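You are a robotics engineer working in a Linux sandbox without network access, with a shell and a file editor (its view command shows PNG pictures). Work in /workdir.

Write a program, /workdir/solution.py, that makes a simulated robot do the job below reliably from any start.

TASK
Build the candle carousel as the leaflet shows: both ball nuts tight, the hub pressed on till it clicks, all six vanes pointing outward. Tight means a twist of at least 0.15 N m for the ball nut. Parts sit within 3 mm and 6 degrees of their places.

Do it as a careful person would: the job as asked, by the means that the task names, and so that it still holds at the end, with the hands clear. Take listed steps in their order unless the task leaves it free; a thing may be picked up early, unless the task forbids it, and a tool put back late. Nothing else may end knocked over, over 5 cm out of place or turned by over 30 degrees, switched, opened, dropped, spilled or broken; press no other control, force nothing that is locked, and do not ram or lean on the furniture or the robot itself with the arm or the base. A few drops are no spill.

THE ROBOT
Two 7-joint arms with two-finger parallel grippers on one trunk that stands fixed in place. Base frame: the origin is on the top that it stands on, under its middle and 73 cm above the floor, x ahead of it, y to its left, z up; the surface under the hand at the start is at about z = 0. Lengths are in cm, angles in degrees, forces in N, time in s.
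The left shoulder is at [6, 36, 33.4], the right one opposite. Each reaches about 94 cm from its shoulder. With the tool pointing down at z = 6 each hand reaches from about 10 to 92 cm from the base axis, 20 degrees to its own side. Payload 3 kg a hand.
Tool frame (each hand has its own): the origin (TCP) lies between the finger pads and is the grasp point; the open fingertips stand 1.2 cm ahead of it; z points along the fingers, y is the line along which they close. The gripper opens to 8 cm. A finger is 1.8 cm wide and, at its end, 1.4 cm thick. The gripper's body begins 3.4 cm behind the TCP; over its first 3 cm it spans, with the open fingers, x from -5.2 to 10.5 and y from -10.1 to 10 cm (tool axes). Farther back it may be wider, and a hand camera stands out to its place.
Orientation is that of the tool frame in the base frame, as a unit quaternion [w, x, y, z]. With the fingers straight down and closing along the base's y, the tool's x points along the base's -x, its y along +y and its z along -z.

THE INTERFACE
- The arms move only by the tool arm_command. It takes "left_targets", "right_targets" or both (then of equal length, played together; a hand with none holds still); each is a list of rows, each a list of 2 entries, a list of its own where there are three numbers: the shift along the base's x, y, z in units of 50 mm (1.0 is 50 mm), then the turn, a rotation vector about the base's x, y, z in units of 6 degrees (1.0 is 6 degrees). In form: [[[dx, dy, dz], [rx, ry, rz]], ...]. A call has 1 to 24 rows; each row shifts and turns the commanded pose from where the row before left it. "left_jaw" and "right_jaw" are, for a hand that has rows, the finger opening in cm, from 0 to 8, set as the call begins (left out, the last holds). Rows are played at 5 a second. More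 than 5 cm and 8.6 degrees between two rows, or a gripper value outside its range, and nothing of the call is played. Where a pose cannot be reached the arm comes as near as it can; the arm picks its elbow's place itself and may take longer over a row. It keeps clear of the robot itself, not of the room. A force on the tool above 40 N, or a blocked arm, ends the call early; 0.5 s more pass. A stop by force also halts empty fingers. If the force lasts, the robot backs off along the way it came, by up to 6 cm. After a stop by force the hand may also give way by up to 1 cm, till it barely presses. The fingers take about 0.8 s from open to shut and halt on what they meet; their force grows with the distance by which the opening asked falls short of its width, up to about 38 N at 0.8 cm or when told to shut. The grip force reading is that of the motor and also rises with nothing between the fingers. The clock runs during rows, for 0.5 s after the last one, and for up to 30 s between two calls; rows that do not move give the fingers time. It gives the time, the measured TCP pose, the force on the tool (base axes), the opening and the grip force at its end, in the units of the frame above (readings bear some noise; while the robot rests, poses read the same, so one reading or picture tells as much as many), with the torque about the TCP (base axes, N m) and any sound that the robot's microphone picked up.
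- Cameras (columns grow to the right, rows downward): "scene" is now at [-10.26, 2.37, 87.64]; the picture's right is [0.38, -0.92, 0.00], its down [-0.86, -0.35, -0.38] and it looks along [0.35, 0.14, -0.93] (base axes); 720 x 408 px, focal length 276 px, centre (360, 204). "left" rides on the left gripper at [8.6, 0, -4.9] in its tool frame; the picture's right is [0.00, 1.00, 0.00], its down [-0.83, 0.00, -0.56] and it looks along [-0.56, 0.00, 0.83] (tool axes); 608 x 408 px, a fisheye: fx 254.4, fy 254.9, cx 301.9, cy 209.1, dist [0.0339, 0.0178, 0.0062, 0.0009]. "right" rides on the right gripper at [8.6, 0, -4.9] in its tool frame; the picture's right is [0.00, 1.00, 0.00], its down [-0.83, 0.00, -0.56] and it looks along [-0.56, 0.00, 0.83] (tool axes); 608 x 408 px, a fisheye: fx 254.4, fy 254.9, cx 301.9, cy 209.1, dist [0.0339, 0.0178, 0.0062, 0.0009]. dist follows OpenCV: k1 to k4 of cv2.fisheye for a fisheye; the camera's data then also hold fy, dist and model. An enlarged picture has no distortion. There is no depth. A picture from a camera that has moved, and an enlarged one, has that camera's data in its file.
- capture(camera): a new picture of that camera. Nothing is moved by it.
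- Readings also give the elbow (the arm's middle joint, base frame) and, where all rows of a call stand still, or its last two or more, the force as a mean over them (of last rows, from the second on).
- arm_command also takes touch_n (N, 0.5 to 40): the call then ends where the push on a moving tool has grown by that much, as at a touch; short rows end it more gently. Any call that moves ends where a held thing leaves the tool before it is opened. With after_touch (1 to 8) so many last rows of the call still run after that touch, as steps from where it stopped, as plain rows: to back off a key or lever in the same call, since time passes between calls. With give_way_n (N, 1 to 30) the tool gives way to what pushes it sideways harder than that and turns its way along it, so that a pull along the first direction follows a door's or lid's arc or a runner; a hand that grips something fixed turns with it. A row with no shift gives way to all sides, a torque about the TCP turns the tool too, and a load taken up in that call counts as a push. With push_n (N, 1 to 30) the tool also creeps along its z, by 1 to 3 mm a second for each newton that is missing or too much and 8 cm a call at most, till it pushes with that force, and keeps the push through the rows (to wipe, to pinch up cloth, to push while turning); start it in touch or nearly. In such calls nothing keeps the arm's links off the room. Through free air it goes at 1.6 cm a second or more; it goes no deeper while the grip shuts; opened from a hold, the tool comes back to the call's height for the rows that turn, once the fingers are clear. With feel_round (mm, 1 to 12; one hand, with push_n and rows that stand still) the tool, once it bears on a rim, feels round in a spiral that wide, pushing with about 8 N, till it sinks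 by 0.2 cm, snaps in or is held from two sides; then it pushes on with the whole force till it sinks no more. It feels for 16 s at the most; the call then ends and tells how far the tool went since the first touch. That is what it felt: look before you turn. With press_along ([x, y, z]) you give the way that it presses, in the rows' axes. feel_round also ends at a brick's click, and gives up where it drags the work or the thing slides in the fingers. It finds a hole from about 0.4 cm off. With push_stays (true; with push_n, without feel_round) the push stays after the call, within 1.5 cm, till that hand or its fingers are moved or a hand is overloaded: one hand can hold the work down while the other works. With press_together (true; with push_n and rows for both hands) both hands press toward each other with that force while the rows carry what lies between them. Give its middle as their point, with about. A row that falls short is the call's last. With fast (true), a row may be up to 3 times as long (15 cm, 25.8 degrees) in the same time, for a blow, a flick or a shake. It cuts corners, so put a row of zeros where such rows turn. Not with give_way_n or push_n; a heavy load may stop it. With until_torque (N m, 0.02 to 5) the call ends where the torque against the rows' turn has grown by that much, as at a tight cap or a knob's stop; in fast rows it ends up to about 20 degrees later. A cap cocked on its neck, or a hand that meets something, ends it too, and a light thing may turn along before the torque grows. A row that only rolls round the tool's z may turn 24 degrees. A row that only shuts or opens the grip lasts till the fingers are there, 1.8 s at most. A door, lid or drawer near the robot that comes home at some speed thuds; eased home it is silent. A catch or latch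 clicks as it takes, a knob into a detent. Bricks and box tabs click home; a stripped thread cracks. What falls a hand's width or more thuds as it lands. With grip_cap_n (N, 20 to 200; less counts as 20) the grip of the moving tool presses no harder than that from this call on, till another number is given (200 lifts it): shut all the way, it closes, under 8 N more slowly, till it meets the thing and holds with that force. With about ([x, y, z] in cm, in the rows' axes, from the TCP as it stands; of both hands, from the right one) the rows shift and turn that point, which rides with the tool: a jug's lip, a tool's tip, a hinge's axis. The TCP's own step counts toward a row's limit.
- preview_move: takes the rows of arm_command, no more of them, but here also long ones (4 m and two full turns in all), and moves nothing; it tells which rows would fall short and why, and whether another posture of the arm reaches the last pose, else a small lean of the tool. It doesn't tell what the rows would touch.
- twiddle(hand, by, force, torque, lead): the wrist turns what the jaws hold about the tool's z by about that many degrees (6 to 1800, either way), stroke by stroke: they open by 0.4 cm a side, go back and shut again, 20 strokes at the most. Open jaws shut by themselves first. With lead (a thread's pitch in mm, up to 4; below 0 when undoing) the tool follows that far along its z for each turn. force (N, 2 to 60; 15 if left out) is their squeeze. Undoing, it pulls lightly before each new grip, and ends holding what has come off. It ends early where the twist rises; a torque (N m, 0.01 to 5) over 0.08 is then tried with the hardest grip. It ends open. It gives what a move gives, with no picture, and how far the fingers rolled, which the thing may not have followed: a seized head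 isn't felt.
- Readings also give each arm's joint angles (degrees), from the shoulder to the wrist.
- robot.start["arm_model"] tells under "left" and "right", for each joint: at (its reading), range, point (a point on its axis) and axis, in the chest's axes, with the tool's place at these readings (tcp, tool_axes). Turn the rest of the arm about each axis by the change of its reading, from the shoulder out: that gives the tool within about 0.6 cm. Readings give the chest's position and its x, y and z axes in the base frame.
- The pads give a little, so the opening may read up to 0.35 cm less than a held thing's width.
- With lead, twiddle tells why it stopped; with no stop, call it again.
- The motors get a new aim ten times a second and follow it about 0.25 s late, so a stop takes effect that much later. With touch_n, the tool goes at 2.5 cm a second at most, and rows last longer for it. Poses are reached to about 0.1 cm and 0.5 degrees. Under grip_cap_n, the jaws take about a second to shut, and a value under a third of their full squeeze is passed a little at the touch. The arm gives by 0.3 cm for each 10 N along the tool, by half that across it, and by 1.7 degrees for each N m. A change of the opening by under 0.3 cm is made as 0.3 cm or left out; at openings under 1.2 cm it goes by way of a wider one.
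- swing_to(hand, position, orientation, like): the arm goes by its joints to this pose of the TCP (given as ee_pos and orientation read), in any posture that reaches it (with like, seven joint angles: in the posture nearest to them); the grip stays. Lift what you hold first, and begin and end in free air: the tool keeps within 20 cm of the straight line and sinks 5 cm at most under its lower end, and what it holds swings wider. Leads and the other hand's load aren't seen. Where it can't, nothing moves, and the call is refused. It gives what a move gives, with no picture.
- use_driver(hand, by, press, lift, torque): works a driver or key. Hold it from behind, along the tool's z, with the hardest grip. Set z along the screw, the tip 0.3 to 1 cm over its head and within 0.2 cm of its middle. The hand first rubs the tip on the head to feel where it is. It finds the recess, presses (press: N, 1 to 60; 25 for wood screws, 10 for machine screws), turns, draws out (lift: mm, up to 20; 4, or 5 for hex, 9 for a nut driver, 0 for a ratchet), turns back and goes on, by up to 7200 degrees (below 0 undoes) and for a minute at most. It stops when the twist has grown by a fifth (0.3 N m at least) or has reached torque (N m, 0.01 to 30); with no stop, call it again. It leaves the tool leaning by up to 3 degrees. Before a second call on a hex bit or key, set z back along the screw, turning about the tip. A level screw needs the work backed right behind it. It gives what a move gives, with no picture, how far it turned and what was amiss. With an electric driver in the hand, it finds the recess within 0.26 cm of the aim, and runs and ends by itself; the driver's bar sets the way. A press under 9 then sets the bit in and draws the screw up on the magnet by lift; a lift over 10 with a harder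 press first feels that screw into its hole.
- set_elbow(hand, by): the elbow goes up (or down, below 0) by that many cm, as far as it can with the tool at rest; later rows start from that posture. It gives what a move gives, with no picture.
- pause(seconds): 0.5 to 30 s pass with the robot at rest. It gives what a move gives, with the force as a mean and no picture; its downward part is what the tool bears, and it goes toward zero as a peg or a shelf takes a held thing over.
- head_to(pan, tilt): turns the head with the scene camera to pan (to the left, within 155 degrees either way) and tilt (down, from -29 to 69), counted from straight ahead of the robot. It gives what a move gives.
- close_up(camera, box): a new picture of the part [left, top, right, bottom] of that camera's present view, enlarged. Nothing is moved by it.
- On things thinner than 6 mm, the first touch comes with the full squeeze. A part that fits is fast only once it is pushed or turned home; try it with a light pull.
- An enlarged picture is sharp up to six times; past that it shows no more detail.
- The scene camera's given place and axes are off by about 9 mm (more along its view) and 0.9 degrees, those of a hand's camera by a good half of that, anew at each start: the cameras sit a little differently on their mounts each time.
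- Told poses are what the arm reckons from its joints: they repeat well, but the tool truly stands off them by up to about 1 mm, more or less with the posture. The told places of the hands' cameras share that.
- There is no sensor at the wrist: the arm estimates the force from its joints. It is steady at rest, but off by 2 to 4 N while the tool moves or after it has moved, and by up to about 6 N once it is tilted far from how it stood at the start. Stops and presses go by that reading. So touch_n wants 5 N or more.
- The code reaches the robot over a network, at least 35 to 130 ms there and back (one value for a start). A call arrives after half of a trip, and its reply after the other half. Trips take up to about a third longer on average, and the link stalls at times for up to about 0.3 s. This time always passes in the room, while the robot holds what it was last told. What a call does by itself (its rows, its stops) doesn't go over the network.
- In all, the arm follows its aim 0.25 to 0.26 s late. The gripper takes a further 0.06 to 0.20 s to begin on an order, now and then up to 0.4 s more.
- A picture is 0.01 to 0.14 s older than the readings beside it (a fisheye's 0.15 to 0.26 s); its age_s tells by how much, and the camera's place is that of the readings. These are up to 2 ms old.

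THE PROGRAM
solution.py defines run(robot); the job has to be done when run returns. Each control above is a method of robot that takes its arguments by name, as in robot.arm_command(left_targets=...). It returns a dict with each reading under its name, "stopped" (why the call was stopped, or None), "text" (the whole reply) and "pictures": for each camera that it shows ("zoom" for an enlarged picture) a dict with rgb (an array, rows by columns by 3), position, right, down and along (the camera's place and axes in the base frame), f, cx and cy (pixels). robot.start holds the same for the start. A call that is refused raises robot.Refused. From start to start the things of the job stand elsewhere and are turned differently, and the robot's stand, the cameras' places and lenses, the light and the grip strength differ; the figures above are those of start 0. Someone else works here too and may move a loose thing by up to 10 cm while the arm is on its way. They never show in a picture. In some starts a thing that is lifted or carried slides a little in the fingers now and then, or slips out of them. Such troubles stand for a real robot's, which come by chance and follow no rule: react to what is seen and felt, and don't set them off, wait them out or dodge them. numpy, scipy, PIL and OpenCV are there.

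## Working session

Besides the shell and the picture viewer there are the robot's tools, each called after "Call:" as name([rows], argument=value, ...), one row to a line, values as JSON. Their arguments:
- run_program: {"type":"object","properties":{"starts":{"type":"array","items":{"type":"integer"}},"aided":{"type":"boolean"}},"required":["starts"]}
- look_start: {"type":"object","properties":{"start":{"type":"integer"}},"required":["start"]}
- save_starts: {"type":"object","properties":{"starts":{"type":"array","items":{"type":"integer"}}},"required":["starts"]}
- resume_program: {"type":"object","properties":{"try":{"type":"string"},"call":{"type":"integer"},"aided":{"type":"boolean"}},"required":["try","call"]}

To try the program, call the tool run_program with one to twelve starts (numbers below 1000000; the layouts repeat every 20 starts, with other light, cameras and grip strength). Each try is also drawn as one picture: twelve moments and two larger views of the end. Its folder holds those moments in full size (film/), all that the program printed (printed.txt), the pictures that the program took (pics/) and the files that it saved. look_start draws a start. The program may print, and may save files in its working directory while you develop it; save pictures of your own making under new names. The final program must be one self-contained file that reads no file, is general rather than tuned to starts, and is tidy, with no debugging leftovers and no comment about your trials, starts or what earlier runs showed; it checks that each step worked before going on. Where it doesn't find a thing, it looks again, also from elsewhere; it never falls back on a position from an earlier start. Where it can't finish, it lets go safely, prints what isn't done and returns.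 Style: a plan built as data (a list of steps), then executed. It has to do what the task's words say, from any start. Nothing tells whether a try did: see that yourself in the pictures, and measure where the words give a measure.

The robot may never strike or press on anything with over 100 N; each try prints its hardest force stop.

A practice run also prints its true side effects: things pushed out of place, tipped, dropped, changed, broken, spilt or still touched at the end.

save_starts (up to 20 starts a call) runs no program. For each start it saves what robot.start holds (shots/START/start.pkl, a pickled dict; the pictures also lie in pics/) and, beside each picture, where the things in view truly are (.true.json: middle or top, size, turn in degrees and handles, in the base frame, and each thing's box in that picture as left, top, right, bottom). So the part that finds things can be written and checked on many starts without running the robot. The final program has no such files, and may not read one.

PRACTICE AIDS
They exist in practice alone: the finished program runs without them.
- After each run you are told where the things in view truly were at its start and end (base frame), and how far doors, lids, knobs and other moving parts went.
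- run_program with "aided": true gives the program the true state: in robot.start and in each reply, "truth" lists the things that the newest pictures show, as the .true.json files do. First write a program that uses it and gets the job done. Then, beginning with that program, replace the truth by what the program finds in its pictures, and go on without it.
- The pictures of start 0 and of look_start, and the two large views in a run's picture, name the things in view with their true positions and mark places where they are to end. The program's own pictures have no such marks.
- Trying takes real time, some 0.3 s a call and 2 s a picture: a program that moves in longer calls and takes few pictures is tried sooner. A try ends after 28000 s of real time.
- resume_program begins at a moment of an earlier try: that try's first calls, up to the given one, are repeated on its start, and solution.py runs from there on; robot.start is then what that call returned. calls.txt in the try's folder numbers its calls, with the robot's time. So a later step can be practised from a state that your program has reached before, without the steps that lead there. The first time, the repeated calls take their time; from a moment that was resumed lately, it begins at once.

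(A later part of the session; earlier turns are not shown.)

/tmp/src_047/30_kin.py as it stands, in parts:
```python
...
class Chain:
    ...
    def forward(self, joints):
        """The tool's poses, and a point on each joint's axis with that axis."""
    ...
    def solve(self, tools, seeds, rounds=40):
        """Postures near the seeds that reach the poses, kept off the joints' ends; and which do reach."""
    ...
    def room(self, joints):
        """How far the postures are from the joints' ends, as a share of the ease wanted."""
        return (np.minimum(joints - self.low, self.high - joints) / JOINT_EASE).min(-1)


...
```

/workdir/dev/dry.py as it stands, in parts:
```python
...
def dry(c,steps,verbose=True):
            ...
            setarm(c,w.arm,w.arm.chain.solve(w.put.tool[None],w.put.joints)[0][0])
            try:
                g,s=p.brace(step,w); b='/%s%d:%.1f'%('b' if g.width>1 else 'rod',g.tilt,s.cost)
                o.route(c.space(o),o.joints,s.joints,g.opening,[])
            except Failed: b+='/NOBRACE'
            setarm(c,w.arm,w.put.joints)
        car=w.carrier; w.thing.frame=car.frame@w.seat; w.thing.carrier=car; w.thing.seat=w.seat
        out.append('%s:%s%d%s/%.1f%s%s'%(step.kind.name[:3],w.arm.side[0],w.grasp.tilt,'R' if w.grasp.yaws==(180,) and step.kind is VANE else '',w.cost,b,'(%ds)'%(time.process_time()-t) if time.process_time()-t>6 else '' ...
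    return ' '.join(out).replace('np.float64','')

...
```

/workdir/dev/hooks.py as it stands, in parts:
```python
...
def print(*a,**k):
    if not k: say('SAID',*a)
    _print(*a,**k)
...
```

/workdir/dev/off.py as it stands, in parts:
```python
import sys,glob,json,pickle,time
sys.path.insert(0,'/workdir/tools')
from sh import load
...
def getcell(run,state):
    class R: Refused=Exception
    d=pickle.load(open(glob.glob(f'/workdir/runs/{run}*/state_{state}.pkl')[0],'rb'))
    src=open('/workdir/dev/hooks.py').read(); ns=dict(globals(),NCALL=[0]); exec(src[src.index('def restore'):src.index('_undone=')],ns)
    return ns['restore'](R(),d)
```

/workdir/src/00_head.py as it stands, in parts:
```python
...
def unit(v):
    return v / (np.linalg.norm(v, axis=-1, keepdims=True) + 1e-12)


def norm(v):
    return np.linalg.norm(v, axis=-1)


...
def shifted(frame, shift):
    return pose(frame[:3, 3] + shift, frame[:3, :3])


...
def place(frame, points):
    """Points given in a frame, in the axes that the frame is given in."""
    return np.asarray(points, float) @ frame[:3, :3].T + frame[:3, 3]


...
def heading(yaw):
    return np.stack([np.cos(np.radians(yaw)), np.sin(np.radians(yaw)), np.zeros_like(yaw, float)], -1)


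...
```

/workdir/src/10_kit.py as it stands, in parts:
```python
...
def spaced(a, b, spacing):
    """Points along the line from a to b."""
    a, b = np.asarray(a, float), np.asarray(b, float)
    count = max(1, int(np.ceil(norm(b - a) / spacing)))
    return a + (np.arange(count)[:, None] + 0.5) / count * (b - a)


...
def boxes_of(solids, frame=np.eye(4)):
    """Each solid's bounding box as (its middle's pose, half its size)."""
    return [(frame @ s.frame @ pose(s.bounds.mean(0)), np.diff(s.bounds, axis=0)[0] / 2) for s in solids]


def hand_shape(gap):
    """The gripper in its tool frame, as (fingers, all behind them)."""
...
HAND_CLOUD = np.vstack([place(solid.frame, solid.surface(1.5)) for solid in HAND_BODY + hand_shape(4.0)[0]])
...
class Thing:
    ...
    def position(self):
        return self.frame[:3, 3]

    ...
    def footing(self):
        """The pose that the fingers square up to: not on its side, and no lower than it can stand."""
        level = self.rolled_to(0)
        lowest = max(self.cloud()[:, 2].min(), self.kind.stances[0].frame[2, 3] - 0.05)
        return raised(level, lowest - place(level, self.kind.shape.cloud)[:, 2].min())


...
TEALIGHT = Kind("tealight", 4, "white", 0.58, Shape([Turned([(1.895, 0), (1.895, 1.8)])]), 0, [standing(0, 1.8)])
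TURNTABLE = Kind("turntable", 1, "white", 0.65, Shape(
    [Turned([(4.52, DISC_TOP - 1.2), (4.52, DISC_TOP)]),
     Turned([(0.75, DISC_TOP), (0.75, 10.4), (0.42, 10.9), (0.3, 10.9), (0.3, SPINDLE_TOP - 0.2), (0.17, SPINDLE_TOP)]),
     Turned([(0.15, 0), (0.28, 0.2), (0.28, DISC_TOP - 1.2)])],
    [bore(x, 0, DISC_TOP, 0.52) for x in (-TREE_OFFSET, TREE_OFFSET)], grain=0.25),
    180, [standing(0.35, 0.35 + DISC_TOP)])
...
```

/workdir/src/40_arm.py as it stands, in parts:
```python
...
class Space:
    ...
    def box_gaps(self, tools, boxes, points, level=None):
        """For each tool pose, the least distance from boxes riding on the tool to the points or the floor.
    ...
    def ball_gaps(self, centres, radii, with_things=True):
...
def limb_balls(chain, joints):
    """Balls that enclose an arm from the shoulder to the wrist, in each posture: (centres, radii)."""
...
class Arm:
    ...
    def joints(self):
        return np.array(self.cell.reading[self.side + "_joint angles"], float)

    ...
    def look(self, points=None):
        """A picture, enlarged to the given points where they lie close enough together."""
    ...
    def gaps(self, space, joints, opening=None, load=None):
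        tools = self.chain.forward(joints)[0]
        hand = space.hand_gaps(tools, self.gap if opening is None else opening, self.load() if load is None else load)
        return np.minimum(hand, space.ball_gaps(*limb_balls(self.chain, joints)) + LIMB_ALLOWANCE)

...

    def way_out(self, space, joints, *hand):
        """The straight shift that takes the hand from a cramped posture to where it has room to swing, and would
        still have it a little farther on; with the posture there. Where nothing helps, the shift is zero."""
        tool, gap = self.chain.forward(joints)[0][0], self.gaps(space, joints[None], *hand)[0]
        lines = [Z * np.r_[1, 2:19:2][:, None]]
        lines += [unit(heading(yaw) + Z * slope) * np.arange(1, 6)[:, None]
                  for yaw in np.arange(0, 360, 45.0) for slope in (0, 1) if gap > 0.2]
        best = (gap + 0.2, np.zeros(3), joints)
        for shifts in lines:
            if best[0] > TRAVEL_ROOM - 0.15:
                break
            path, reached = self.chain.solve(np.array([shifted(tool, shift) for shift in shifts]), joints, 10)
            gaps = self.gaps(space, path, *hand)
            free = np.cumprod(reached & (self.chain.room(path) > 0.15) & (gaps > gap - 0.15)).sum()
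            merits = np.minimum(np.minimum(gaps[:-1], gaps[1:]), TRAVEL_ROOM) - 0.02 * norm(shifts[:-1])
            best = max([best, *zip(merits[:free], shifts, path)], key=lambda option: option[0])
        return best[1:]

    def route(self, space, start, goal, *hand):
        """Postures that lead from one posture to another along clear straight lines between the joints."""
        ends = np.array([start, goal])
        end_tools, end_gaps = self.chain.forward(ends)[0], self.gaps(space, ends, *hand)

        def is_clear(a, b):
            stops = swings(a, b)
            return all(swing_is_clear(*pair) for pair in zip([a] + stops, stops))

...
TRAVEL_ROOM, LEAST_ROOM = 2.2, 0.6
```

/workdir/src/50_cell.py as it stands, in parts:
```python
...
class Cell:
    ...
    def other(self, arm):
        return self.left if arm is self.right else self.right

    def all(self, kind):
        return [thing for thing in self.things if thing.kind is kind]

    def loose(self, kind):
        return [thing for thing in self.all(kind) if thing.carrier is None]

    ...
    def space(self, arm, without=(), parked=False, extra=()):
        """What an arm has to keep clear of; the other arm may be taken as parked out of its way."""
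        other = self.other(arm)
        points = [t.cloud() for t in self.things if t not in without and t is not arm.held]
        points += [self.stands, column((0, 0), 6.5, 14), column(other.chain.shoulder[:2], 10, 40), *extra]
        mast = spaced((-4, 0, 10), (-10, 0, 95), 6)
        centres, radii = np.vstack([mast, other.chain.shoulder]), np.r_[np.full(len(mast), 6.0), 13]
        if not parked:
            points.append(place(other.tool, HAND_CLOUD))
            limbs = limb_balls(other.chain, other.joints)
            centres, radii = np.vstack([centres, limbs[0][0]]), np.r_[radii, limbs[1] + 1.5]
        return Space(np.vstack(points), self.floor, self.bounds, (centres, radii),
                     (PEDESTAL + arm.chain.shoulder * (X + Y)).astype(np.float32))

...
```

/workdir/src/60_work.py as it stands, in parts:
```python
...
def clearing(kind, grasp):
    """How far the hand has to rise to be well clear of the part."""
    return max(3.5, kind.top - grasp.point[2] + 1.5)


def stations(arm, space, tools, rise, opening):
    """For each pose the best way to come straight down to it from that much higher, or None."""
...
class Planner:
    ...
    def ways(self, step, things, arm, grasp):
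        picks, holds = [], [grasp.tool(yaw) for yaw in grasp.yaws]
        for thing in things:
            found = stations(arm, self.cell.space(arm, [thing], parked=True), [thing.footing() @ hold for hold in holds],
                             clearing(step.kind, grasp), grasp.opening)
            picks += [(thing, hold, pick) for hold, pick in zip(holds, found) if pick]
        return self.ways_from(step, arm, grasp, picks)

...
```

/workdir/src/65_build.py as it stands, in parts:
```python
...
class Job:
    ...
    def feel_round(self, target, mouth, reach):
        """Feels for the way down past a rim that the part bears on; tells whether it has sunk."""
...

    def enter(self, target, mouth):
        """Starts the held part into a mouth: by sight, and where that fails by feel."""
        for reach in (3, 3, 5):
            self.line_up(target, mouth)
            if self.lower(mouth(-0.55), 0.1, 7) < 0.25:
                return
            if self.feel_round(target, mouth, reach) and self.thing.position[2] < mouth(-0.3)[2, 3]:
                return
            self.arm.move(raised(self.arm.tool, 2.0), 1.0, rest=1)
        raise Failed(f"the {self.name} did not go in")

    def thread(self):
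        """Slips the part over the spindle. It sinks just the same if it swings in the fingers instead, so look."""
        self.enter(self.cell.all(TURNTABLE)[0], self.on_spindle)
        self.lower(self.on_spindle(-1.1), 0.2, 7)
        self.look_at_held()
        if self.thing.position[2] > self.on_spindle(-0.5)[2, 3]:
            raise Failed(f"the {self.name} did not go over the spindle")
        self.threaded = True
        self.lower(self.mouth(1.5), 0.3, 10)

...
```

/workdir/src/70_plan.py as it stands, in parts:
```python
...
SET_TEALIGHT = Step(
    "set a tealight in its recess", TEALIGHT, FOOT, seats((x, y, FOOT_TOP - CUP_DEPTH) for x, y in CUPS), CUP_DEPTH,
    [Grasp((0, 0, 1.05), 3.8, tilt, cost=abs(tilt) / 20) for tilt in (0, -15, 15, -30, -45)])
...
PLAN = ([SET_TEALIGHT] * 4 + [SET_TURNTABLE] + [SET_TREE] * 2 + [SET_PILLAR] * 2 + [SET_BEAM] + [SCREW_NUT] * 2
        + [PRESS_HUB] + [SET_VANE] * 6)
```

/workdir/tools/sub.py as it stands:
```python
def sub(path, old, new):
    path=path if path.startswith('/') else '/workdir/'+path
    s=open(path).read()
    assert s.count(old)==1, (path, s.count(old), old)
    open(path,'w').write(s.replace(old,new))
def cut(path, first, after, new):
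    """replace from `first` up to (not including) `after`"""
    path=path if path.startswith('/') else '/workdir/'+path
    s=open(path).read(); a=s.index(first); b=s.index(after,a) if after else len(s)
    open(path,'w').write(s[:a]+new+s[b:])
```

```bash
cd /workdir && cat > /tmp/p24.py <<'E'
import glob,re
for run in sorted(glob.glob('/workdir/runs/04[4-7]_*')+glob.glob('/workdir/runs/050_*')):
    try: L=open(run+'/log.txt').read().split('\n')
    except: continue
    on=False; out=[]
    for l in L:
        if l.startswith('WAY beam') and not on:
            on=True; out.append(' '.join(l.split(']')[1].split()[:3]))
        elif on and l.startswith('STATE 10'): break
        elif on:
            if 'feel_round' in l: out.append('feel%s z%s'%(re.search(r"feel_round': (\d+)",l)[1],re.search(r't [\d.]+ \[(.*?)\]',l)[1].split()[2]))
            elif "'touch_n': 7}" in l: out.append('t7 z%s%s'%(re.search(r't [\d.]+ \[(.*?)\]',l)[1].split()[2],'!' if 'in row' in l else ''))
            elif l.startswith('TROUBLE'): out.append(l[8:].upper())
            elif 'push_n' in l: out.append('waggle')
    if on: print(run[-11:],' | '.join(out))
E
python3 /tmp/p24.py
```

```text
046_start20 left tilt 0 | t7 z20.! | t7 z19.31 | t7 z15.75
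046_start22 right tilt -20 | t7 z19.56 | t7 z15.8 | THE BEAM STOPPED 1.0 CM SHORT OF ITS SEAT | t7 z19.59 | t7 z15.82
046_start24 left tilt 0 | THE BEAM HAS SLID IN THE FINGERS | t7 z18.83 | t7 z14.95 | THE BEAM STOPPED 0.8 CM SHORT OF ITS SEAT | THE BEAM HAS SLID IN THE FINGERS
046_start27 left tilt 0 | t7 z19.38 | t7 z15.56
046_start28 left tilt 0 | t7 z19.44 | t7 z15.62
046_start29 left tilt 0 | THE BEAM HAS SLID IN THE FINGERS | t7 z19.02 | t7 z15.18
046_start30 right tilt 0 | THE BEAM HAS SLID IN THE FINGERS | t7 z18.86 | t7 z14.99 | THE BEAM HAS NOT STAYED IN ITS SEAT
046_start31 left tilt 0 | t7 z19.27 | t7 z15.58
046_start32 left tilt 0 | t7 z19.27 | t7 z15.65
046_start33 left tilt 0 | t7 z19.35 | t7 z15.57
047_start34 left tilt 0 | t7 z19.66 | feel3 z19. | THE BEAM DOES NOT SIT IN THE FINGERS AS IT SHOULD | THE BEAM SITS ASKEW IN THE FINGERS | t7 z1.86! | t7 z19.25 | t7 z15.6
047_start35 left tilt 0 | t7 z19.31 | t7 z15.6
047_start36 right tilt 0 | THE BEAM SITS ASKEW IN THE FINGERS | t7 z1.45! | THE BEAM IS NOT WHERE IT WAS | t7 z19.42 | t7 z15.72
047_start37 left tilt 0 | THE BEAM SITS ASKEW IN THE FINGERS | t7 z1.37! | t7 z19.38 | t7 z15.7
047_start38 left tilt 0 | t7 z19.35 | t7 z15.6 | feel2 z13.8 | waggle
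047_start39 left tilt 0 | t7 z19.25 | t7 z16.02! | feel3 z14.41 | feel2 z14.28 | waggle
047_start41 left tilt 0 | t7 z19.42 | t7 z15.69
047_start43 left tilt 0 | t7 z19.41 | t7 z15.72
047_start44 left tilt 0 | THE BEAM SITS ASKEW IN THE FINGERS | t7 z1.39 | t7 z19.39 | t7 z15.59
047_start45 right tilt 0 | t7 z19.34 | t7 z16.03! | feel3 z14.46 | feel2 z13.72
047_start47 left tilt 0 | t7 z19.71! | feel3 z18.07 | t7 z15.86! | feel3 z13.55
047_start50 right tilt 0 | THE BEAM SITS ASKEW IN THE FINGERS | t7 z1.4! | t7 z19.38 | t7 z15.69
050_start60 left tilt 0 | t7 z19.35 | t7 z18.87 | t7 z15.66
050_start62 right tilt -20 | t7 z19.56 | t7 z19.01 | t7 z15.75
050_start63 left tilt 0 | t7 z19.37 | t7 z18.85 | t7 z15.62
050_start66 right tilt 0 | t7 z19.64 | feel3 z15.95 | t7 z18.89 | THE BEAM SITS ASKEW IN THE FINGERS | THE BEAM SITS ASKEW IN THE FINGERS | t7 z1.53! | t7 z19.29 | t7 z18.88 | t7 z15.71
050_start67 left tilt 0 | t7 z19.37 | t7 z18.72 | t7 z15.61 | feel2 z13.87
050_start69 left tilt 0 | THE BEAM SITS ASKEW IN THE FINGERS | t7 z1.38! | t7 z19.56 | t7 z18.8 | t7 z15.62
050_start71 left tilt 0 | t7 z19.39 | t7 z18.75 | t7 z15.56
050_start72 left tilt -20 | t7 z19.58 | t7 z18.93 | t7 z15.89
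050_start73 left tilt 0 | t7 z19.47 | t7 z18.86 | t7 z15.62
050_start75 left tilt 0 | t7 z19.27 | t7 z18.72 | t7 z15.6
```

```bash
cd /workdir && cat > /tmp/e5.py <<'E'
import sys; sys.path.insert(0,'/workdir/tools')
from sub import sub,cut
B='/workdir/src/65_build.py'
sub(B,'''    def enter(self, target, mouth):
        """Starts the held part into a mouth: by sight, and where that fails by feel."""
        for reach in (3, 3, 5):''','''    def enter(self, target, mouth, reaches=(3, 3, 5)):
        """Starts the held part into a mouth: by sight, and where that fails by feeling round that many mm."""
        for reach in reaches:''')
sub(B,'            if self.feel_round(target, mouth, reach) and','            if reach and self.feel_round(target, mouth, reach) and')
sub(B,'''        """Slips the part over the spindle. It sinks just the same if it swings in the fingers instead, so look."""
        self.enter(self.cell.all(TURNTABLE)[0], self.on_spindle)''','''        """Slips the part over the spindle, which is too loose to be felt for. The hand sinks just the same
        if the part swings in the fingers instead, so look."""
        self.enter(self.cell.all(TURNTABLE)[0], self.on_spindle, (0, 0, 0))''')
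E
python3 /tmp/e5.py; python3 - <<'E'
import glob
best={}
for f in sorted(glob.glob('/workdir/runs/0[45]*/state_10.pkl')):
    r=f.split('/')[3]; import os
    if os.path.exists(f.replace('_10','_0')): best[int(r.split('start')[1])%20]=r
print(' '.join(best[k] for k in sorted(best)), sorted(best))
E
cat /tmp/p15.py
```

```text
050_start60 047_start41 050_start62 050_start63 047_start44 047_start45 050_start66 050_start67 046_start28 050_start69 047_start50 050_start71 050_start72 050_start73 047_start34 050_start75 047_start36 047_start37 047_start38 047_start39 [0, 1, 2, 3, 4, 5, 6, 7, 8, 9, 10, 11, 12, 13, 14, 15, 16, 17, 18, 19]
exec(open('/workdir/dev/dry.py').read())
for r in sys.argv[1:]:
    c=getcell(r,10); t=time.process_time(); o=dry(c,PLAN[10:12]); print(r,o,'cpu %d'%(time.process_time()-t),flush=True)
```

```bash
cd /workdir && cat > /tmp/p25.py <<'E'
exec(open('/workdir/dev/dry.py').read())
for r in sys.argv[1:]:
    c=getcell(r,0); t=time.process_time(); o=dry(c,PLAN); print(r[-2:],o,'cpu %d'%(time.process_time()-t),flush=True)
E
export OMP_NUM_THREADS=1 OPENBLAS_NUM_THREADS=1
(python3 /tmp/p25.py 050_start60 047_start41 050_start62 050_start63 047_start44 047_start45 050_start66 050_start67 046_start28 050_start69 > /tmp/o1.txt 2>&1 &) ; timeout 570 python3 /tmp/p25.py 047_start50 050_start71 050_start72 050_start73 047_start34 050_start75 047_start36 047_start37 047_start38 047_start39 > /tmp/o2.txt 2>&1; cat /tmp/o1.txt /tmp/o2.txt | sed -E 's/(tea|pil|van|hub|bea|tur):[lr]-?[0-9]+R?\/[01]\.[0-9] ?//g'
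```

```text
60 tea:r0/2.2 tea:r-45/3.9 tre:r-55/2.1 tre:r-55/2.3 bal:r0/0.6/rod55:0.6 [swivel [((0.5), -21), ((0.5), -14), ((1.0), -7)]] by left (4.2, 0, 0.25) 0 0.0 bal:l0/0.2/b35:0.4(12s) van:l15/2.2 van:l-15/2.5 van:l15/3.7 van:l-15/4.4 [shunt-54 [30. 40.] 3.4] van:l15/4.9 cpu 58
41 (31s) (28s) (14s) tre:r-55/2.1 [spin [((2.4), 180), ((3.1), 150)]] by right 0.0 tre:r-55/2.4(35s) bal:r0/2.2/rod55:0.7 bal:l0/0.8/b35:1.0 van:r-25/3.3 van:l15/4.3 van:l0/3.3 van:l0/2.9 van:l15/4.1(13s) cpu 152
62 (8s) (6s) tre:r-55/2.9 [spin [((2.7), 180), ((3.3), -150)]] by right 0.0 tre:r-55/2.7(57s) bal:r0/0.2/rod55:0.8 [swivel [((0.8), -21), ((1.2), -14), ((1.5), -7)]] by left (-4.2, 0, 0.25) 0 0.0 bal:l0/0.5/b35:1.4(12s) van:r-25/4.1 van:l15/4.6 van:l0/3.3 van:l0/2.9 van:l15/4.0(6s) cpu 114
63 (22s) (7s) tea:r0/2.5 tre:r-55/1.8 tre:r-55/2.7 bal:r0/1.8/rod55:0.7 bal:l0/0.9/b35:0.7 van:r-25/3.6 van:l15/4.2 van:l0/3.3 van:l0/2.9 van:l15/4.0(6s) cpu 71
44 tea:r0/2.2(12s) tea:r-30/2.3 tre:r-55/1.6 tre:r-55/2.1 bal:r0/0.6/rod55:0.7 bal:l0/1.2/b35:1.3 van:l15R/5.0 van:l15/4.1 van:r0/2.0 van:l0/3.3 van:l0/3.5 cpu 47
50 tea:l-15/2.3 tre:r-55/1.9 tre:r-55/2.8 bal:r0/1.5/rod55:0.9 bal:l0/1.6/b35:0.9 van:l15R/4.9 van:l15/4.1 van:r0/2.0 van:l0/3.3 van:l-15/3.8 cpu 42
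71 (28s) (22s) (6s) tea:r0/2.2(8s) [spin [((3.8), -30), ((3.8), 150)]] by right 0.0 tre:r-55/3.8(69s) [spin [((5.7), 180)]] by right 0.0 tre:r-55/5.7(118s) (8s) bal:r0/0.7/rod55:0.6 bal:l0/1.3/b55:1.2 van:l-15/2.3 van:r-25/2.8 van:l15/3.6 van:l-15/4.1 [shunt-54 [30. 40.] 3.2] van:l15/3.9 cpu 288
72 (20s) tea:l15/2.8 tre:l-55/2.3 tre:l-55/2.2 bea:l-20/4.0 bal:r0/0.5/rod55:0.7 [swivel [((1.0), -21), ((1.5), -14), ((2.7), -7)]] by left (4.2, 0, 0.25) 0 0.0 bal:l0/0.7/b45:1.3(8s) van:l-15/2.3 van:l15/3.2 van:l15/3.8 van:l-15/4.2 [shunt-54 [30. 40.] 3.2] van:l0R/5.1 cpu 73
73 FAIL tealight tre:r-55/2.4 [spin [((1.9), 150), ((1.9), 180)]] by right 0.0 tre:r-55/1.9(44s) bal:r0/2.2/b35:0.9 bal:l0/0.6/b35:1.0 van:r-36/3.3 van:l15/4.2 van:l0/2.9 van:r-15/3.4(39s) van:l-15/4.1 cpu 155
```

```bash
cd /workdir && pkill -f p25.py; cat > /tmp/p26.py <<'E'
exec(open('/workdir/dev/dry.py').read())
_fw=Arm.finds_way
def fw(s,space,a,b,*hand):
    t=time.process_time(); r=_fw(s,space,a,b,*hand); t=time.process_time()-t
    if t>2 or not r:
        o=[s.way_out(space,e,*hand) for e in (a,b)]
        print('  leg',s.side,r,'%.1fs'%t,'load',len(hand[1]),[ (s.chain.forward(e)[0][0][:3,3].round(1).tolist(),e.round().tolist(),s.gaps(space,np.array([e,w[1]]),*hand).round(2).tolist(),w[0].round(1).tolist()) for e,w in zip((a,b),o)],flush=True)
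    return r
Arm.finds_way=fw
r,k0,k1=sys.argv[1],int(sys.argv[2]),int(sys.argv[3])
c=getcell(r,k0); print(r,dry(c,PLAN[k0:k1]))
E
export OMP_NUM_THREADS=1 OPENBLAS_NUM_THREADS=1
(timeout 200 python3 /tmp/p26.py 047_start41 0 4 > /tmp/o1.txt &); timeout 200 python3 /tmp/p26.py 050_start73 0 4; sleep 15; cat /tmp/o1.txt; grep "WAY tea" runs/047_start41/log.txt runs/050_start73/log.txt | cut -c1-220
```

```text
  leg left True 5.3s load 0 [([42.6, 2.8, 6.2], [42.0, 21.0, 0.0, 138.0, 0.0, 21.0, 39.0], [2.08, 2.08], [0.0, 0.0, 0.0]), ([37.5, -36.4, 5.8], [65.0, 68.0, 3.0, 50.0, -3.0, 62.0, -187.0], [2.3, 2.3], [0.0, 0.0, 0.0])]
  leg right False 31.3s load 0 [([39.0, -39.0, 54.0], [-5.0, -39.0, -0.0, 124.0, 0.0, 95.0, -5.0], [2.3, 2.3], [0.0, 0.0, 0.0]), ([23.8, -11.7, 6.1], [33.0, 4.0, 13.0, 171.0, 149.0, 40.0, 3.0], [0.93, 1.84], [-1.0, 0.0, 0.0])]
050_start73 tea:l0/0.2 tea:l0/0.4(6s) tea:l15/1.0 FAIL tealight
  leg left True 4.8s load 0 [([40.0, 3.5, 6.2], [44.0, 19.0, 0.0, 142.0, 0.0, 19.0, 43.0], [2.07, 2.07], [0.0, 0.0, 0.0]), ([23.3, -10.8, 5.7], [70.0, 23.0, 0.0, 137.0, 0.0, 21.0, 40.0], [2.02, 2.02], [0.0, 0.0, 0.0])]
  leg left False 19.0s load 1 [([23.3, -10.8, 5.7], [70.0, 23.0, 0.0, 137.0, 0.0, 21.0, 40.0], [2.02, 2.02], [0.0, 0.0, 0.0]), ([27.5, 3.6, 6.2], [56.0, 11.0, 0.0, 157.0, 1.0, 12.0, 56.0], [1.85, 1.85], [0.0, 0.0, 0.0])]
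  leg left True 4.6s load 0 [([40.0, 3.5, 6.2], [44.0, 19.0, 0.0, 142.0, 0.0, 19.0, 43.0], [2.07, 2.07], [0.0, 0.0, 0.0]), ([23.3, -10.8, 5.7], [70.0, 23.0, 0.0, 137.0, 0.0, 21.0, 40.0], [2.02, 2.02], [0.0, 0.0, 0.0])]
  leg left True 3.6s load 0 [([40.0, 12.2, 6.1], [35.0, 14.0, 0.0, 153.0, 0.0, 14.0, 34.0], [2.08, 2.08], [0.0, 0.0, 0.0]), ([12.3, -15.3, 5.7], [35.0, 35.0, 44.0, 130.0, -48.0, 33.0, -199.0], [2.23, 2.23], [0.0, 0.0, 0.0])]
  leg left True 19.1s load 1 [([12.3, -15.3, 5.7], [35.0, 35.0, 44.0, 130.0, -48.0, 33.0, -199.0], [2.23, 2.23], [0.0, 0.0, 0.0]), ([27.5, 3.6, 6.2], [56.0, 11.0, 0.0, 157.0, 1.0, 12.0, -124.0], [2.0, 2.0], [0.0, 0.0, 0.0])]
runs/047_start41/log.txt:WAY tealight [ 22.45 -18.    -0.05] left tilt 0 yaws -30 0 cost 0.17 0.01 0.07 [ 73.  30.   0. 123.   0.  27.  43.] [ 44.  19.   0. 142.   0.  19.  43.] cpu 2.3
runs/047_start41/log.txt:WAY tealight [ 23.34 -10.81  -0.01] left tilt 0 yaws -30 0 cost 0.29 0.11 0.06 [ 70.  23.   0. 137.   0.  21.  40.] [ 35.  14.  -0. 152.  -0.  14.  35.] cpu 32.77
runs/047_start41/log.txt:WAY tealight [32.89 -6.66  0.06] left tilt 0 yaws 120 180 cost 1.27 1.01 0.06 [  58.   23.   -0.  136.    0.   21. -182.] [  56.   11.   -0.  157.   -0.   12. -124.] cpu 3.41
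runs/047_start41/log.txt:WAY tealight [ 12.28 -15.31  -0.07] left tilt -15 yaws 0 -90 cost 1.43 0.27 0.14 [ 69.  25.  11. 130.  21.  29.  61.] [ 69.   6. -19. 161. -18.  25. -24.] cpu 24.49
runs/050_start73/log.txt:WAY tealight [ 34.31 -16.63   0.06] left tilt 0 yaws -15 -3 cost 0.23 0.1 0.06 [ 62.  33.  -0. 116.  -0.  31.  47.] [ 42.  21.   0. 138.   0.  21.  39.] cpu 2.25
runs/050_start73/log.txt:WAY tealight [ 37.51 -36.4    0.  ] left tilt 0 yaws 30 -3 cost 0.39 0.0 0.06 [66. 68.  0. 50.  0. 62. 96.] [ 33.  17.  -0. 147.  -0.  16.  30.] cpu 4.29
runs/050_start73/log.txt:WAY tealight [ 17.77 -23.88   0.01] left tilt 0 yaws -135 177 cost 0.73 0.42 0.06 [ 79.  35.   0. 113.   0.  32. -56.] [  53.   13.    0.  154.    0.   13. -130.] cpu 28.25
runs/050_start73/log.txt:WAY tealight [ 23.88 -11.51   0.06] left tilt -30 yaws -120 -93 cost 2.69 0.82 0.26 [ 81.  31.  -6. 118. -21.  55. -28.] [ 55.  13.  -4. 150. -28.  44. -18.] cpu 2.17
```

```bash
cd /workdir && cat > /tmp/p27.py <<'E'
exec(open('/workdir/dev/dry.py').read())
def rep(a,sp,j0,*hand):
    T0=a.chain.forward(j0)[0][0]
    sh=Z*np.arange(0,24,2.)[:,None]
    j,ok=a.chain.solve(np.array([shifted(T0,s) for s in sh]),j0,10); T=a.chain.forward(j)[0]; f,b=hand_shape(hand[0])
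    print(' gaps',a.gaps(sp,j,*hand),'\n ok',ok*1,'\n room',a.chain.room(j))
    print(' base',sp.box_gaps(T,boxes_of(b[:3]),sp.base)+.6,'\n cam',sp.box_gaps(T,boxes_of(b[3:4]),sp.base)-.7,'\n limb',sp.ball_gaps(*limb_balls(a.chain,j))+1.2)
    for k,x in enumerate(b): print(' body',k,sp.box_gaps(T,boxes_of([x]),sp.points))
    print(' fing',sp.box_gaps(T,boxes_of(f),sp.points)+.6, sp.box_gaps(T,hand[1],sp.points))
_fw=Arm.finds_way
def fw(s,space,a,b,*hand):
    r=_fw(s,space,a,b,*hand)
    if not r: rep(s,space,b,*hand); sys.exit()
    return r
Arm.finds_way=fw
r,k0,k1=sys.argv[1],int(sys.argv[2]),int(sys.argv[3])
c=getcell(r,k0); print(r,dry(c,PLAN[k0:k1]))
E
export OMP_NUM_THREADS=1 OPENBLAS_NUM_THREADS=1
(timeout 200 python3 /tmp/p27.py 047_start41 0 4 > /tmp/o1.txt &); timeout 200 python3 /tmp/p27.py 050_start73 0 4; sleep 3; cat /tmp/o1.txt
```

```text
 gaps [ 0.93  0.92  0.42  1.83  2.3   2.3   2.3   2.3  -2.14 -4.99 -4.35 -3.5 ] 
 ok [1 1 0 0 0 0 0 0 0 0 0 0] 
 room [0.34 0.19 0.1  0.1  0.1  0.1  0.1  0.1  0.1  0.07 0.07 0.07]
 base [3.6 3.6 3.6 3.6 3.6 3.6 3.6 3.6 3.6 3.6 3.6 3.6] 
 cam [2.3 2.3 2.3 2.3 2.3 2.3 2.3 2.3 2.3 2.3 2.3 2.3] 
 limb [15.52 17.52 17.03 15.23 13.17 10.86  8.28  5.26 -2.14 -4.99 -4.35 -3.5 ]
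 body 0 [1.67 2.21 3.   3.   3.   3.   3.   3.   3.   3.   3.   3.  ]
 body 1 [3. 3. 3. 3. 3. 3. 3. 3. 3. 3. 3. 3.]
 body 2 [3. 3. 3. 3. 3. 3. 3. 3. 3. 3. 3. 3.]
 body 3 [3. 3. 3. 3. 3. 3. 3. 3. 3. 3. 3. 3.]
 body 4 [3. 3. 3. 3. 3. 3. 3. 3. 3. 3. 3. 3.]
 body 5 [3. 3. 3. 3. 3. 3. 3. 3. 3. 3. 3. 3.]
 body 6 [3. 3. 3. 3. 3. 3. 3. 3. 3. 3. 3. 3.]
 fing [0.93 0.92 0.42 1.83 3.6  3.6  3.6  3.6  3.6  3.6  3.6  3.6 ] [3. 3. 3. 3. 3. 3. 3. 3. 3. 3. 3. 3.]
 gaps [1.85 1.85 1.86 2.3  2.3  2.3  2.3  2.3  2.3  2.3  2.3  2.3 ] 
 ok [1 1 1 1 1 1 1 1 1 1 1 1] 
 room [1.69 1.63 1.59 1.57 1.57 1.6  1.66 1.73 1.83 1.95 2.09 2.25]
 base [3.6 3.6 3.6 3.6 3.6 3.6 3.6 3.6 3.6 3.6 3.6 3.6] 
 cam [2.3 2.3 2.3 2.3 2.3 2.3 2.3 2.3 2.3 2.3 2.3 2.3] 
 limb [11.14 11.38 11.39 11.58 11.76 11.81 12.02 12.15 12.22 12.45 12.5  12.52]
 body 0 [3. 3. 3. 3. 3. 3. 3. 3. 3. 3. 3. 3.]
 body 1 [3. 3. 3. 3. 3. 3. 3. 3. 3. 3. 3. 3.]
 body 2 [1.85 1.85 1.86 2.73 3.   3.   3.   3.   3.   3.   3.   3.  ]
 body 3 [3. 3. 3. 3. 3. 3. 3. 3. 3. 3. 3. 3.]
 body 4 [3. 3. 3. 3. 3. 3. 3. 3. 3. 3. 3. 3.]
 body 5 [2.67 3.   3.   3.   3.   3.   3.   3.   3.   3.   3.   3.  ]
 body 6 [3. 3. 3. 3. 3. 3. 3. 3. 3. 3. 3. 3.]
 fing [3.6 3.6 3.6 3.6 3.6 3.6 3.6 3.6 3.6 3.6 3.6 3.6] [2. 3. 3. 3. 3. 3. 3. 3. 3. 3. 3. 3.]
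```

```bash
cd /workdir && cat > /tmp/e3.py <<'E'
import sys; sys.path.insert(0,'/workdir/tools')
from sub import sub,cut
A='/workdir/src/40_arm.py'
cut(A,'    def way_out(self','    def route(self','''    def way_out(self, space, joints, *hand):
        """The straight shift that takes the hand from a cramped posture to where it has room to swing, and would
        still have it a little farther on; with the posture there. Where nothing helps, the shift is zero."""
        tool, gap = self.chain.forward(joints)[0][0], self.gaps(space, joints[None], *hand)[0]
        lines = [Z * np.arange(0, 19, 2)[:, None]]
        lines += [unit(heading(yaw) + Z * slope) * np.arange(6)[:, None]
                  for yaw in np.arange(0, 360, 45.0) for slope in (0, 1) if gap > 0.2]
        best = (gap, np.zeros(3), joints)
        for shifts in lines:
            path, reached = self.chain.solve(np.array([shifted(tool, shift) for shift in shifts]), joints, 10)
            path[0], gaps = joints, self.gaps(space, path, *hand)
            free = np.cumprod(reached & (self.chain.room(path) > 0.15) & (gaps > gap - 0.15)).sum()
            merits = np.minimum(np.minimum(gaps[:-1] + 0.25, gaps[1:]), TRAVEL_ROOM) - 0.02 * norm(shifts[:-1])
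            best = max([best, *zip(merits[:free], shifts, path)], key=lambda option: option[0])
            if best[0] > TRAVEL_ROOM - 0.15:
                break
        return best[1:]

''')
E
python3 /tmp/e3.py
export OMP_NUM_THREADS=1 OPENBLAS_NUM_THREADS=1
(timeout 200 python3 /tmp/p26.py 047_start41 0 4 > /tmp/o1.txt &); timeout 200 python3 /tmp/p26.py 050_start73 0 4; sleep 3; cat /tmp/o1.txt
```

```text
  leg right False 29.3s load 0 [([39.0, -39.0, 54.0], [-5.0, -39.0, -0.0, 124.0, 0.0, 95.0, -5.0], [2.3, 2.3], [0.0, 0.0, 0.0]), ([23.8, -11.7, 6.1], [33.0, 4.0, 13.0, 171.0, 149.0, 40.0, 3.0], [0.93, 1.84], [-1.0, 0.0, 0.0])]
050_start73 tea:l0/0.2 tea:l0/0.4 tea:l15/1.0 FAIL tealight
  leg left True 6.6s load 0 [([27.5, 3.6, 6.2], [56.0, 11.0, 0.0, 157.0, 1.0, 12.0, 56.0], [1.85, 2.3], [0.0, 0.0, 6.0]), ([12.3, -15.3, 5.7], [35.0, 35.0, 44.0, 130.0, -48.0, 33.0, -199.0], [2.23, 2.23], [0.0, 0.0, 0.0])]
  leg right True 8.2s load 0 [([39.0, -39.0, 54.0], [-5.0, -39.0, 0.0, 124.0, 0.0, 95.0, -5.0], [2.3, 2.3], [0.0, 0.0, 0.0]), ([32.9, -6.7, 5.8], [48.0, 13.0, 0.0, 155.0, -0.0, 12.0, -72.0], [1.91, 2.25], [0.0, 0.0, 2.0])]
  leg right True 2.5s load 1 [([32.9, -6.7, 5.8], [48.0, 13.0, 0.0, 155.0, -0.0, 12.0, -72.0], [1.91, 2.25], [0.0, 0.0, 2.0]), ([27.6, 12.3, 6.2], [66.0, 25.0, 0.0, 131.0, 0.0, 24.0, -114.0], [2.0, 2.06], [0.0, 0.0, 2.0])]
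047_start41 tea:l0/0.2 tea:l0/0.2 tea:l0/1.2(8s) tea:r0/1.6(11s)
```

```bash
cd /workdir && cat > /tmp/p28.py <<'E'
exec(open('/workdir/dev/dry.py').read())
c=getcell('050_start73',3); p=Planner(c); step=SET_TEALIGHT
t=c.loose(TEALIGHT)[0]; print(t.position,[(x.kind.name,x.position.round(1).tolist()) for x in c.things if norm(x.position-t.position)<14], c.arms[0].chain.shoulder,c.arms[1].chain.shoulder)
for arm in c.arms:
  for g in step.grasps:
    holds=[g.tool(y) for y in g.yaws]
    f=stations(arm,c.space(arm,[t],parked=True),[t.footing()@h for h in holds],clearing(TEALIGHT,g),g.opening)
    w=p.ways(step,[t],arm,g)
    print(arm.side,g.tilt,[(y,round(s.cost,1)) for y,s in zip(g.yaws,f) if s],len(w),min([x.cost for x in w],default=0))
E
python3 /tmp/p28.py | sed 's/np.float64//g'
```

```text
[ 23.88 -11.51   0.06] [('pillar', [18.8, -5.7, -0.1]), ('pillar', [29.4, -11.1, 0.0]), ('tealight', [23.9, -11.5, 0.1]), ('ball nut', [25.0, -17.3, -0.0])] [ 6.01 35.98 33.42] [  6.01 -36.02  33.42]
left 0 [] 0 0
left -15 [] 0 0
left 15 [] 0 0
left -30 [] 0 0
left -45 [] 0 0
right 0 [] 0 0
right -15 [] 0 0
right 15 [] 0 0
right -30 [] 0 0
right -45 [(255, (4.0))] 8 8.321432265191811
```

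```bash
cd /workdir && cat > /tmp/p29.py <<'E'
exec(open('/workdir/dev/dry.py').read())
import re
c=getcell('050_start73',3)
rows=[]
for run in sorted(glob.glob('/workdir/runs/04[4-7]_*')+glob.glob('/workdir/runs/050_*')):
    try: L=open(run+'/log.txt').read().split('\n')
    except: continue
    for i,l in enumerate(L):
        if l.startswith('WAY') and 'none' not in l and not L[i+1].startswith('WAY'):
            side='left' if ' left ' in l else 'right'; a=getattr(c,side); o=c.other(a)
            js=[np.array(x.split(),float) for x in re.findall(r'\[(.*?)\]',l)[1:3]]
            nxt=[]
            for m in L[i+1:]:
                if m.startswith(('WAY','STATE')): break
                nxt.append(m)
            bad=any('other arm' in m for m in nxt)
            for j in js:
                cen,rad=limb_balls(a.chain,j[None]); d=norm(cen[0]-o.chain.shoulder)-rad
                T=a.chain.forward(j)[0][0]; dh=norm(place(T,HAND_CLOUD)-o.chain.shoulder).min()
                rows.append((round(min(d.min(),dh),1),run[-11:],side,int(d.argmin()),round(dh,1),(cen[0][d.argmin()]-o.chain.shoulder).round(1).tolist(),bad,j.tolist()))
for r in sorted(rows)[:16]: print(*r)
E
python3 /tmp/p29.py | sed 's/np.float64//g'
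```

```text
12.0 047_start44 right 10 20.8 [8.3, -15.2, -5.7] False [48.0, 45.0, 34.0, 113.0, 49.0, -12.0, 104.0]
12.0 050_start62 right 10 20.9 [8.4, -15.1, -5.7] False [48.0, 45.0, 34.0, 113.0, 50.0, -13.0, 104.0]
12.1 046_start33 left 12 16.6 [11.6, 12.1, -3.0] False [79.0, 35.0, -0.0, 113.0, -0.0, 32.0, -56.0]
12.1 050_start73 left 12 16.6 [11.6, 12.1, -3.0] False [79.0, 35.0, 0.0, 113.0, 0.0, 32.0, -56.0]
12.2 046_start26 left 12 16.1 [11.6, 12.5, -2.6] False [79.0, 34.0, 0.0, 114.0, 0.0, 32.0, -41.0]
12.2 047_start35 left 12 15.3 [13.0, 11.1, -2.3] False [78.0, 36.0, 0.0, 110.0, 0.0, 33.0, -87.0]
12.2 047_start50 left 10 21.2 [15.9, 5.8, -7.1] False [68.0, 61.0, 3.0, 64.0, -3.0, 55.0, -4.0]
12.5 050_start75 left 12 16.8 [12.9, 11.5, -3.0] False [78.0, 36.0, 0.0, 111.0, 0.0, 33.0, -57.0]
12.6 046_start22 left 12 15.8 [11.5, 13.0, -3.1] False [79.0, 34.0, 0.0, 115.0, 0.0, 31.0, -86.0]
12.6 047_start39 left 12 15.9 [10.2, 14.0, -2.7] False [80.0, 32.0, -0.0, 118.0, 0.0, 30.0, -70.0]
12.6 050_start62 left 12 15.8 [11.5, 13.0, -3.1] False [79.0, 34.0, 0.0, 115.0, 0.0, 31.0, -86.0]
12.6 050_start66 left 12 16.3 [11.5, 13.0, -3.1] False [79.0, 34.0, 0.0, 115.0, 0.0, 31.0, -72.0]
12.8 047_start43 left 12 16.5 [11.4, 13.4, -2.5] False [79.0, 33.0, -0.0, 116.0, 0.0, 30.0, -41.0]
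13.1 046_start20 right 10 22.9 [18.2, -2.6, -5.8] False [68.0, 86.0, 6.0, 16.0, -6.0, 78.0, -200.0]
13.1 047_start39 right 10 18.3 [12.9, -13.3, -5.5] False [63.0, 45.0, 9.0, 92.0, -9.0, 44.0, -195.0]
13.1 050_start63 left 12 17.3 [11.3, 13.8, -3.1] False [79.0, 33.0, 0.0, 117.0, 0.0, 30.0, -41.0]
```

```bash
cd /workdir && cat > /tmp/e6.py <<'E'
import sys; sys.path.insert(0,'/workdir/tools')
from sub import sub,cut
C='/workdir/src/50_cell.py'
sub(C,'''        mast = spaced((-4, 0, 10), (-10, 0, 95), 6)
        centres, radii = np.vstack([mast, other.chain.shoulder]), np.r_[np.full(len(mast), 6.0), 13]
''','''        mast, shoulder_cap = spaced((-4, 0, 10), (-10, 0, 95), 6), other.chain.shoulder - Y * 7 * other.outward
        centres, radii = np.vstack([mast, shoulder_cap]), np.full(len(mast) + 1, 6.0)
''')
E
python3 /tmp/e6.py; python3 /tmp/p28.py | sed 's/np.float64//g' | grep -v '\[\] 0'
export OMP_NUM_THREADS=1 OPENBLAS_NUM_THREADS=1
nohup python3 /tmp/p25.py 050_start60 047_start41 050_start62 050_start63 047_start44 047_start45 050_start66 050_start67 046_start28 050_start69 > /tmp/o1.txt 2>&1 &
nohup python3 /tmp/p25.py 050_start71 047_start50 050_start72 050_start73 047_start34 050_start75 047_start36 047_start37 047_start38 047_start39 > /tmp/o2.txt 2>&1 &
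sleep 560; cat /tmp/o1.txt /tmp/o2.txt | sed -E 's/(tea|pil|van|hub|bea|tur):[lr]-?[0-9]+R?\/[01]\.[0-9] ?//g'
```

```text
[ 23.88 -11.51   0.06] [('pillar', [18.8, -5.7, -0.1]), ('pillar', [29.4, -11.1, 0.0]), ('tealight', [23.9, -11.5, 0.1]), ('ball nut', [25.0, -17.3, -0.0])] [ 6.01 35.98 33.42] [  6.01 -36.02  33.42]
left -30 [(240, (0.8))] 8 2.6855482602991065
right -45 [(255, (4.0))] 8 8.321432265191811
60 tea:r0/2.2 tea:r-45/3.9 tre:r-55/2.1 tre:r-55/2.3 bal:r0/0.6/rod55:0.6 [swivel [((0.5), -21), ((0.5), -14), ((1.0), -7)]] by left (4.2, 0, 0.25) 0 0.0 bal:l0/0.2/b35:0.4(14s) van:l15/2.6(6s) van:l15/3.7 van:l-15/4.4 [shunt-54 [30. 40.] 3.4] van:l15/4.9 cpu 60
41 (8s) (12s) tre:r-55/2.1 [spin [((2.4), 180), ((3.1), 150)]] by right 0.0 tre:r-55/2.4(37s) bal:r0/2.2/rod55:0.7 bal:l0/0.8/b35:1.0 van:r-25/3.3 van:l15/4.3 van:r15/2.5 van:l0/3.3 van:l0/2.9 cpu 92
62 tre:r-55/2.9 [spin [((2.7), 180), ((3.3), -150)]] by right 0.0 tre:r-55/2.7(55s) bal:r0/0.2/rod55:0.8 [swivel [((0.5), -21), ((0.9), -14), ((1.2), -7)]] by left (-4.2, 0, 0.25) 0 0.0 bal:l0/0.2/b35:1.4(16s) van:r-25/4.1 van:l15/4.6 van:r15/2.5 van:l0/3.3 van:l0/2.9 cpu 99
63 tea:r0/2.5 tre:r-55/1.8 tre:r-55/2.7 bal:r0/1.8/rod55:0.7 bal:l0/0.7/b35:0.7 van:r-25/3.6 van:l15/4.2 van:r0/2.0 van:l0/3.3 van:l0/2.9 cpu 38
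44 tea:r0/2.2 tea:r-30/2.3 tre:r-55/1.6 tre:r-55/2.1 bal:r0/0.6/rod55:0.7 bal:l0/0.9/b35:1.3 van:l15R/5.0 van:l15/4.1 van:l0/3.3 van:l0/3.5 cpu 40
45 tea:l15/3.9(51s) tre:r-55/2.0 tre:r-55/2.8 bal:r0/1.8/rod55:0.8 bal:l0/1.4/b35:1.0 van:l15R/4.9 van:l15/4.1(10s) van:r15/2.3 van:l0/3.3 van:l0/3.2 cpu 96
66 tre:r-55/2.3 tre:r-55/2.6(9s) bal:r0/0.1/b35:0.7 bal:l0/1.3/b55:1.7(13s) van:l-15/3.0 van:l15/3.9 van:l-15/4.1 [shunt-54 [35. 40.] 3.1] van:r0/3.0 cpu 63
71 (29s) tea:r0/2.2 [spin [((3.8), -30), ((3.8), 150)]] by right 0.0 tre:r-55/3.8(79s) [spin [((5.4), 180)]] by left 0.0 tre:l-55/5.0(93s) bal:r0/0.7/rod55:0.6 bal:l0/1.3/b55:1.2 van:l15/2.7(6s) van:l15/3.9 van:l-15/4.1 [shunt-54 [30. 40.] 3.2] van:l15/4.1(10s) cpu 250
50 tea:l-15/2.3 tre:r-55/1.9 tre:r-55/2.8 bal:r0/1.5/rod55:0.9 bal:l0/1.3/b35:0.9 van:l15R/4.9 van:l15/4.1 van:l0/3.3 van:l-15/3.8 cpu 42
72 tea:l15/2.8 tre:l-55/2.3 tre:l-55/2.2 bea:l-20/4.0 bal:r0/0.5/rod55:0.7 [swivel [((1.0), -21), ((1.5), -14), ((2.7), -7)]] by left (4.2, 0, 0.25) 0 0.0 bal:l0/0.7/b45:1.3(9s) van:l-15/2.8 van:l15/3.8 van:l-15/4.2 [shunt-54 [30. 40.] 3.2] van:l15/3.9 cpu 57
73 tea:l-30/2.7 tre:r-55/2.4 [spin [((1.9), 180), ((2.6), -150)]] by right 0.0 tre:r-55/1.9(30s) bal:r0/2.2/b35:0.9 bal:l0/0.6/b35:1.0 van:r-36/2.9 van:l15/4.3 van:r15/2.5 van:l0/3.3 van:l0/2.9 cpu 70
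```

```bash
cd /workdir && grep "WAY tree" runs/050_start71/log.txt | cut -c1-200 | tail -30; sleep 330; cat /tmp/o1.txt /tmp/o2.txt | sed -E 's/(tea|pil|van|hub|bea|tur):[lr]-?[0-9]+R?\/[01]\.[0-9] ?//g' | grep -v "^\(60\|41\|62\|63\|44\|45\|66\|71\|50\|72\|73\)"
```

```text
WAY tree [ 39.06 -18.29   0.31] right tilt -55 yaws -60 167 cost 3.75 1.0 2.34 [  3.  16.   6. 145.  57.  63.  21.] [ 82.  37.  -8. 112. -67.  56. -39.] cpu 23.0
WAY tree [ 39.06 -18.29   0.31] right tilt -55 yaws -60 167 cost 3.82 1.0 2.4 [  3.  16.   6. 145.  57.  63.  21.] [ 82.  37.  -8. 112. -68.  57. -39.] cpu 22.54
WAY tree [ 39.06 -18.29   0.31] right tilt -55 yaws -60 168 cost 3.49 1.0 2.07 [  3.  16.   6. 145.  57.  63.  21.] [ 82.  36.  -8. 113. -69.  55. -38.] cpu 21.52
WAY tree [ 39.06 -18.29   0.31] right tilt -55 yaws -60 -162 cost 4.31 1.0 2.77 [  3.  16.   6. 145.  57.  63.  21.] [  80.   31.  -11.  122. -103.   37.  -33.] cpu 22.49
WAY tree [ 39.06 -18.29   0.31] right tilt -55 yaws -60 -163 cost 4.3 1.0 2.76 [  3.  16.   6. 145.  57.  63.  21.] [  80.   31.  -11.  122. -103.   38.  -32.] cpu 22.17
WAY tree [ 39.06 -18.29   0.31] right tilt -55 yaws -60 -163 cost 4.3 1.0 2.76 [  3.  16.   6. 145.  57.  63.  21.] [  80.   31.  -11.  122. -103.   38.  -32.] cpu 22.48
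WAY tree [ 39.06 -18.29   0.31] right tilt -55 yaws -60 -163 cost 4.32 1.0 2.78 [  3.  16.   6. 145.  57.  63.  21.] [  80.   31.  -11.  122. -103.   38.  -32.] cpu 22.36
WAY tree [ 39.03 -12.63   0.35] left tilt -55 yaws -90 -163 cost 4.23 0.66 2.83 [ 66.  59.  -4.  64. -20. 107. -24.] [  63.    7.  -10.  165. -103.   52.  -10.] cpu 21.94
WAY tree [ 39.03 -12.63   0.35] left tilt -55 yaws -90 -163 cost 3.8 0.66 2.81 [ 66.  59.  -4.  64. -20. 107. -24.] [  63.    6.  -10.  164. -103.   51.  -11.] cpu 21.25
WAY tree [ 39.03 -12.63   0.35] left tilt -55 yaws -90 -163 cost 3.8 0.66 2.81 [ 66.  59.  -4.  64. -20. 107. -24.] [  63.    6.  -10.  164. -103.   51.  -11.] cpu 20.88
67 tea:r0/2.0 tea:l-30/2.8 tre:l-55/1.7 tre:l-55/3.3 bal:r0/1.7/rod55:0.7 [swivel [((1.0), -21), ((1.5), -14), ((2.7), -7)]] by left (4.2, 0, 0.25) 0 0.1 bal:l0/0.7/b35:0.8(8s) van:l-15/2.8 van:l15/3.9(9s) van:l-15/4.1 [shunt-54 [30. 40.] 3.4] van:l15/4.1(9s) cpu 64
28 tre:r-55/2.2 tre:r-55/2.2(10s) bal:r0/1.1/rod55:0.6 [swivel [((0.5), -21), ((1.0), -14), ((1.4), -7)]] by left (-4.2, 0, 0.25) 0 0.0 bal:l0/0.2/b25:0.5(10s) van:l-15/2.9 van:l15/3.8 van:l-15/4.2 [shunt-54 [30. 40.] 3.6] van:l15/3.9 cpu 64
69 (6s) (13s) tre:l-55/1.7 tre:r-55/2.2 bal:r0/2.2/b35:0.8 bal:l0/0.6/b35:1.2 van:r-25/3.7 van:l15/4.3 van:r15/2.5 van:l0/3.3 van:l0/2.9 cpu 56
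34 tea:l-30/2.2 tre:l-55/2.7(12s) [spin [((2.4), 180), ((3.1), -150)]] by left 0.0 tre:l-55/2.4(100s) bal:r0/1.2/rod55:0.6 bal:l0/1.3/b55:1.3 van:l15/3.0 van:l15/3.8 van:l-15/4.1 [shunt-54 [35. 40.] 3.4] van:r0/2.7 cpu 151
75 tre:l-55/1.8 tre:r-55/2.3 bal:r0/0.7/rod55:0.7 bal:l0/0.6/b45:1.3 van:r-15/3.3 van:l15/4.3 van:r0/2.1 van:l0/3.3 van:l0/2.9 cpu 35
36 tea:l15/2.7 tre:r-55/2.4 tre:r-55/4.3 bea:r0/2.6 bal:r0/1.8/rod45:0.8 bal:l0/3.8/b25:1.4 van:l15R/4.8 van:l15/4.2(10s) van:r15/2.3 van:l0/3.3 van:l0/3.2 cpu 46
37 (31s) tre:r-55/2.6 [spin [((2.3), 180), ((3.0), -150)]] by right 0.0 tre:r-55/2.3(32s) bal:r0/2.3/b35:1.0 bal:l0/0.8/b35:0.9 van:r-36/3.3(6s) van:l15/4.3 van:l0/3.3 van:l0/3.2 cpu 99
38 (8s) tea:l0/2.0(6s) tre:l-55/2.0 tre:l-55/2.3 bal:r0/0.5/rod55:0.7 [swivel [((0.5), -21), ((0.6), -14), ((1.1), -7)]] by left (4.2, 0, 0.25) 0 0.0 bal:l0/0.2/b25:0.5(10s) van:l15/2.6 van:l15/3.7 van:l-15/4.3 [shunt-54 [35. 40.] 3.1] van:r0/2.8 cpu 67
39 tre:r-55/2.8 [spin [((3.3), 180), ((3.9), 150)]] by right 0.0 tre:r-55/3.3(21s) bal:r0/0.7/b35:0.8 bal:l0/1.6/b35:1.1 van:r-36/3.0 van:l15/4.2 van:r15/2.5 van:l0/3.3 van:l0/2.9 cpu 52
```

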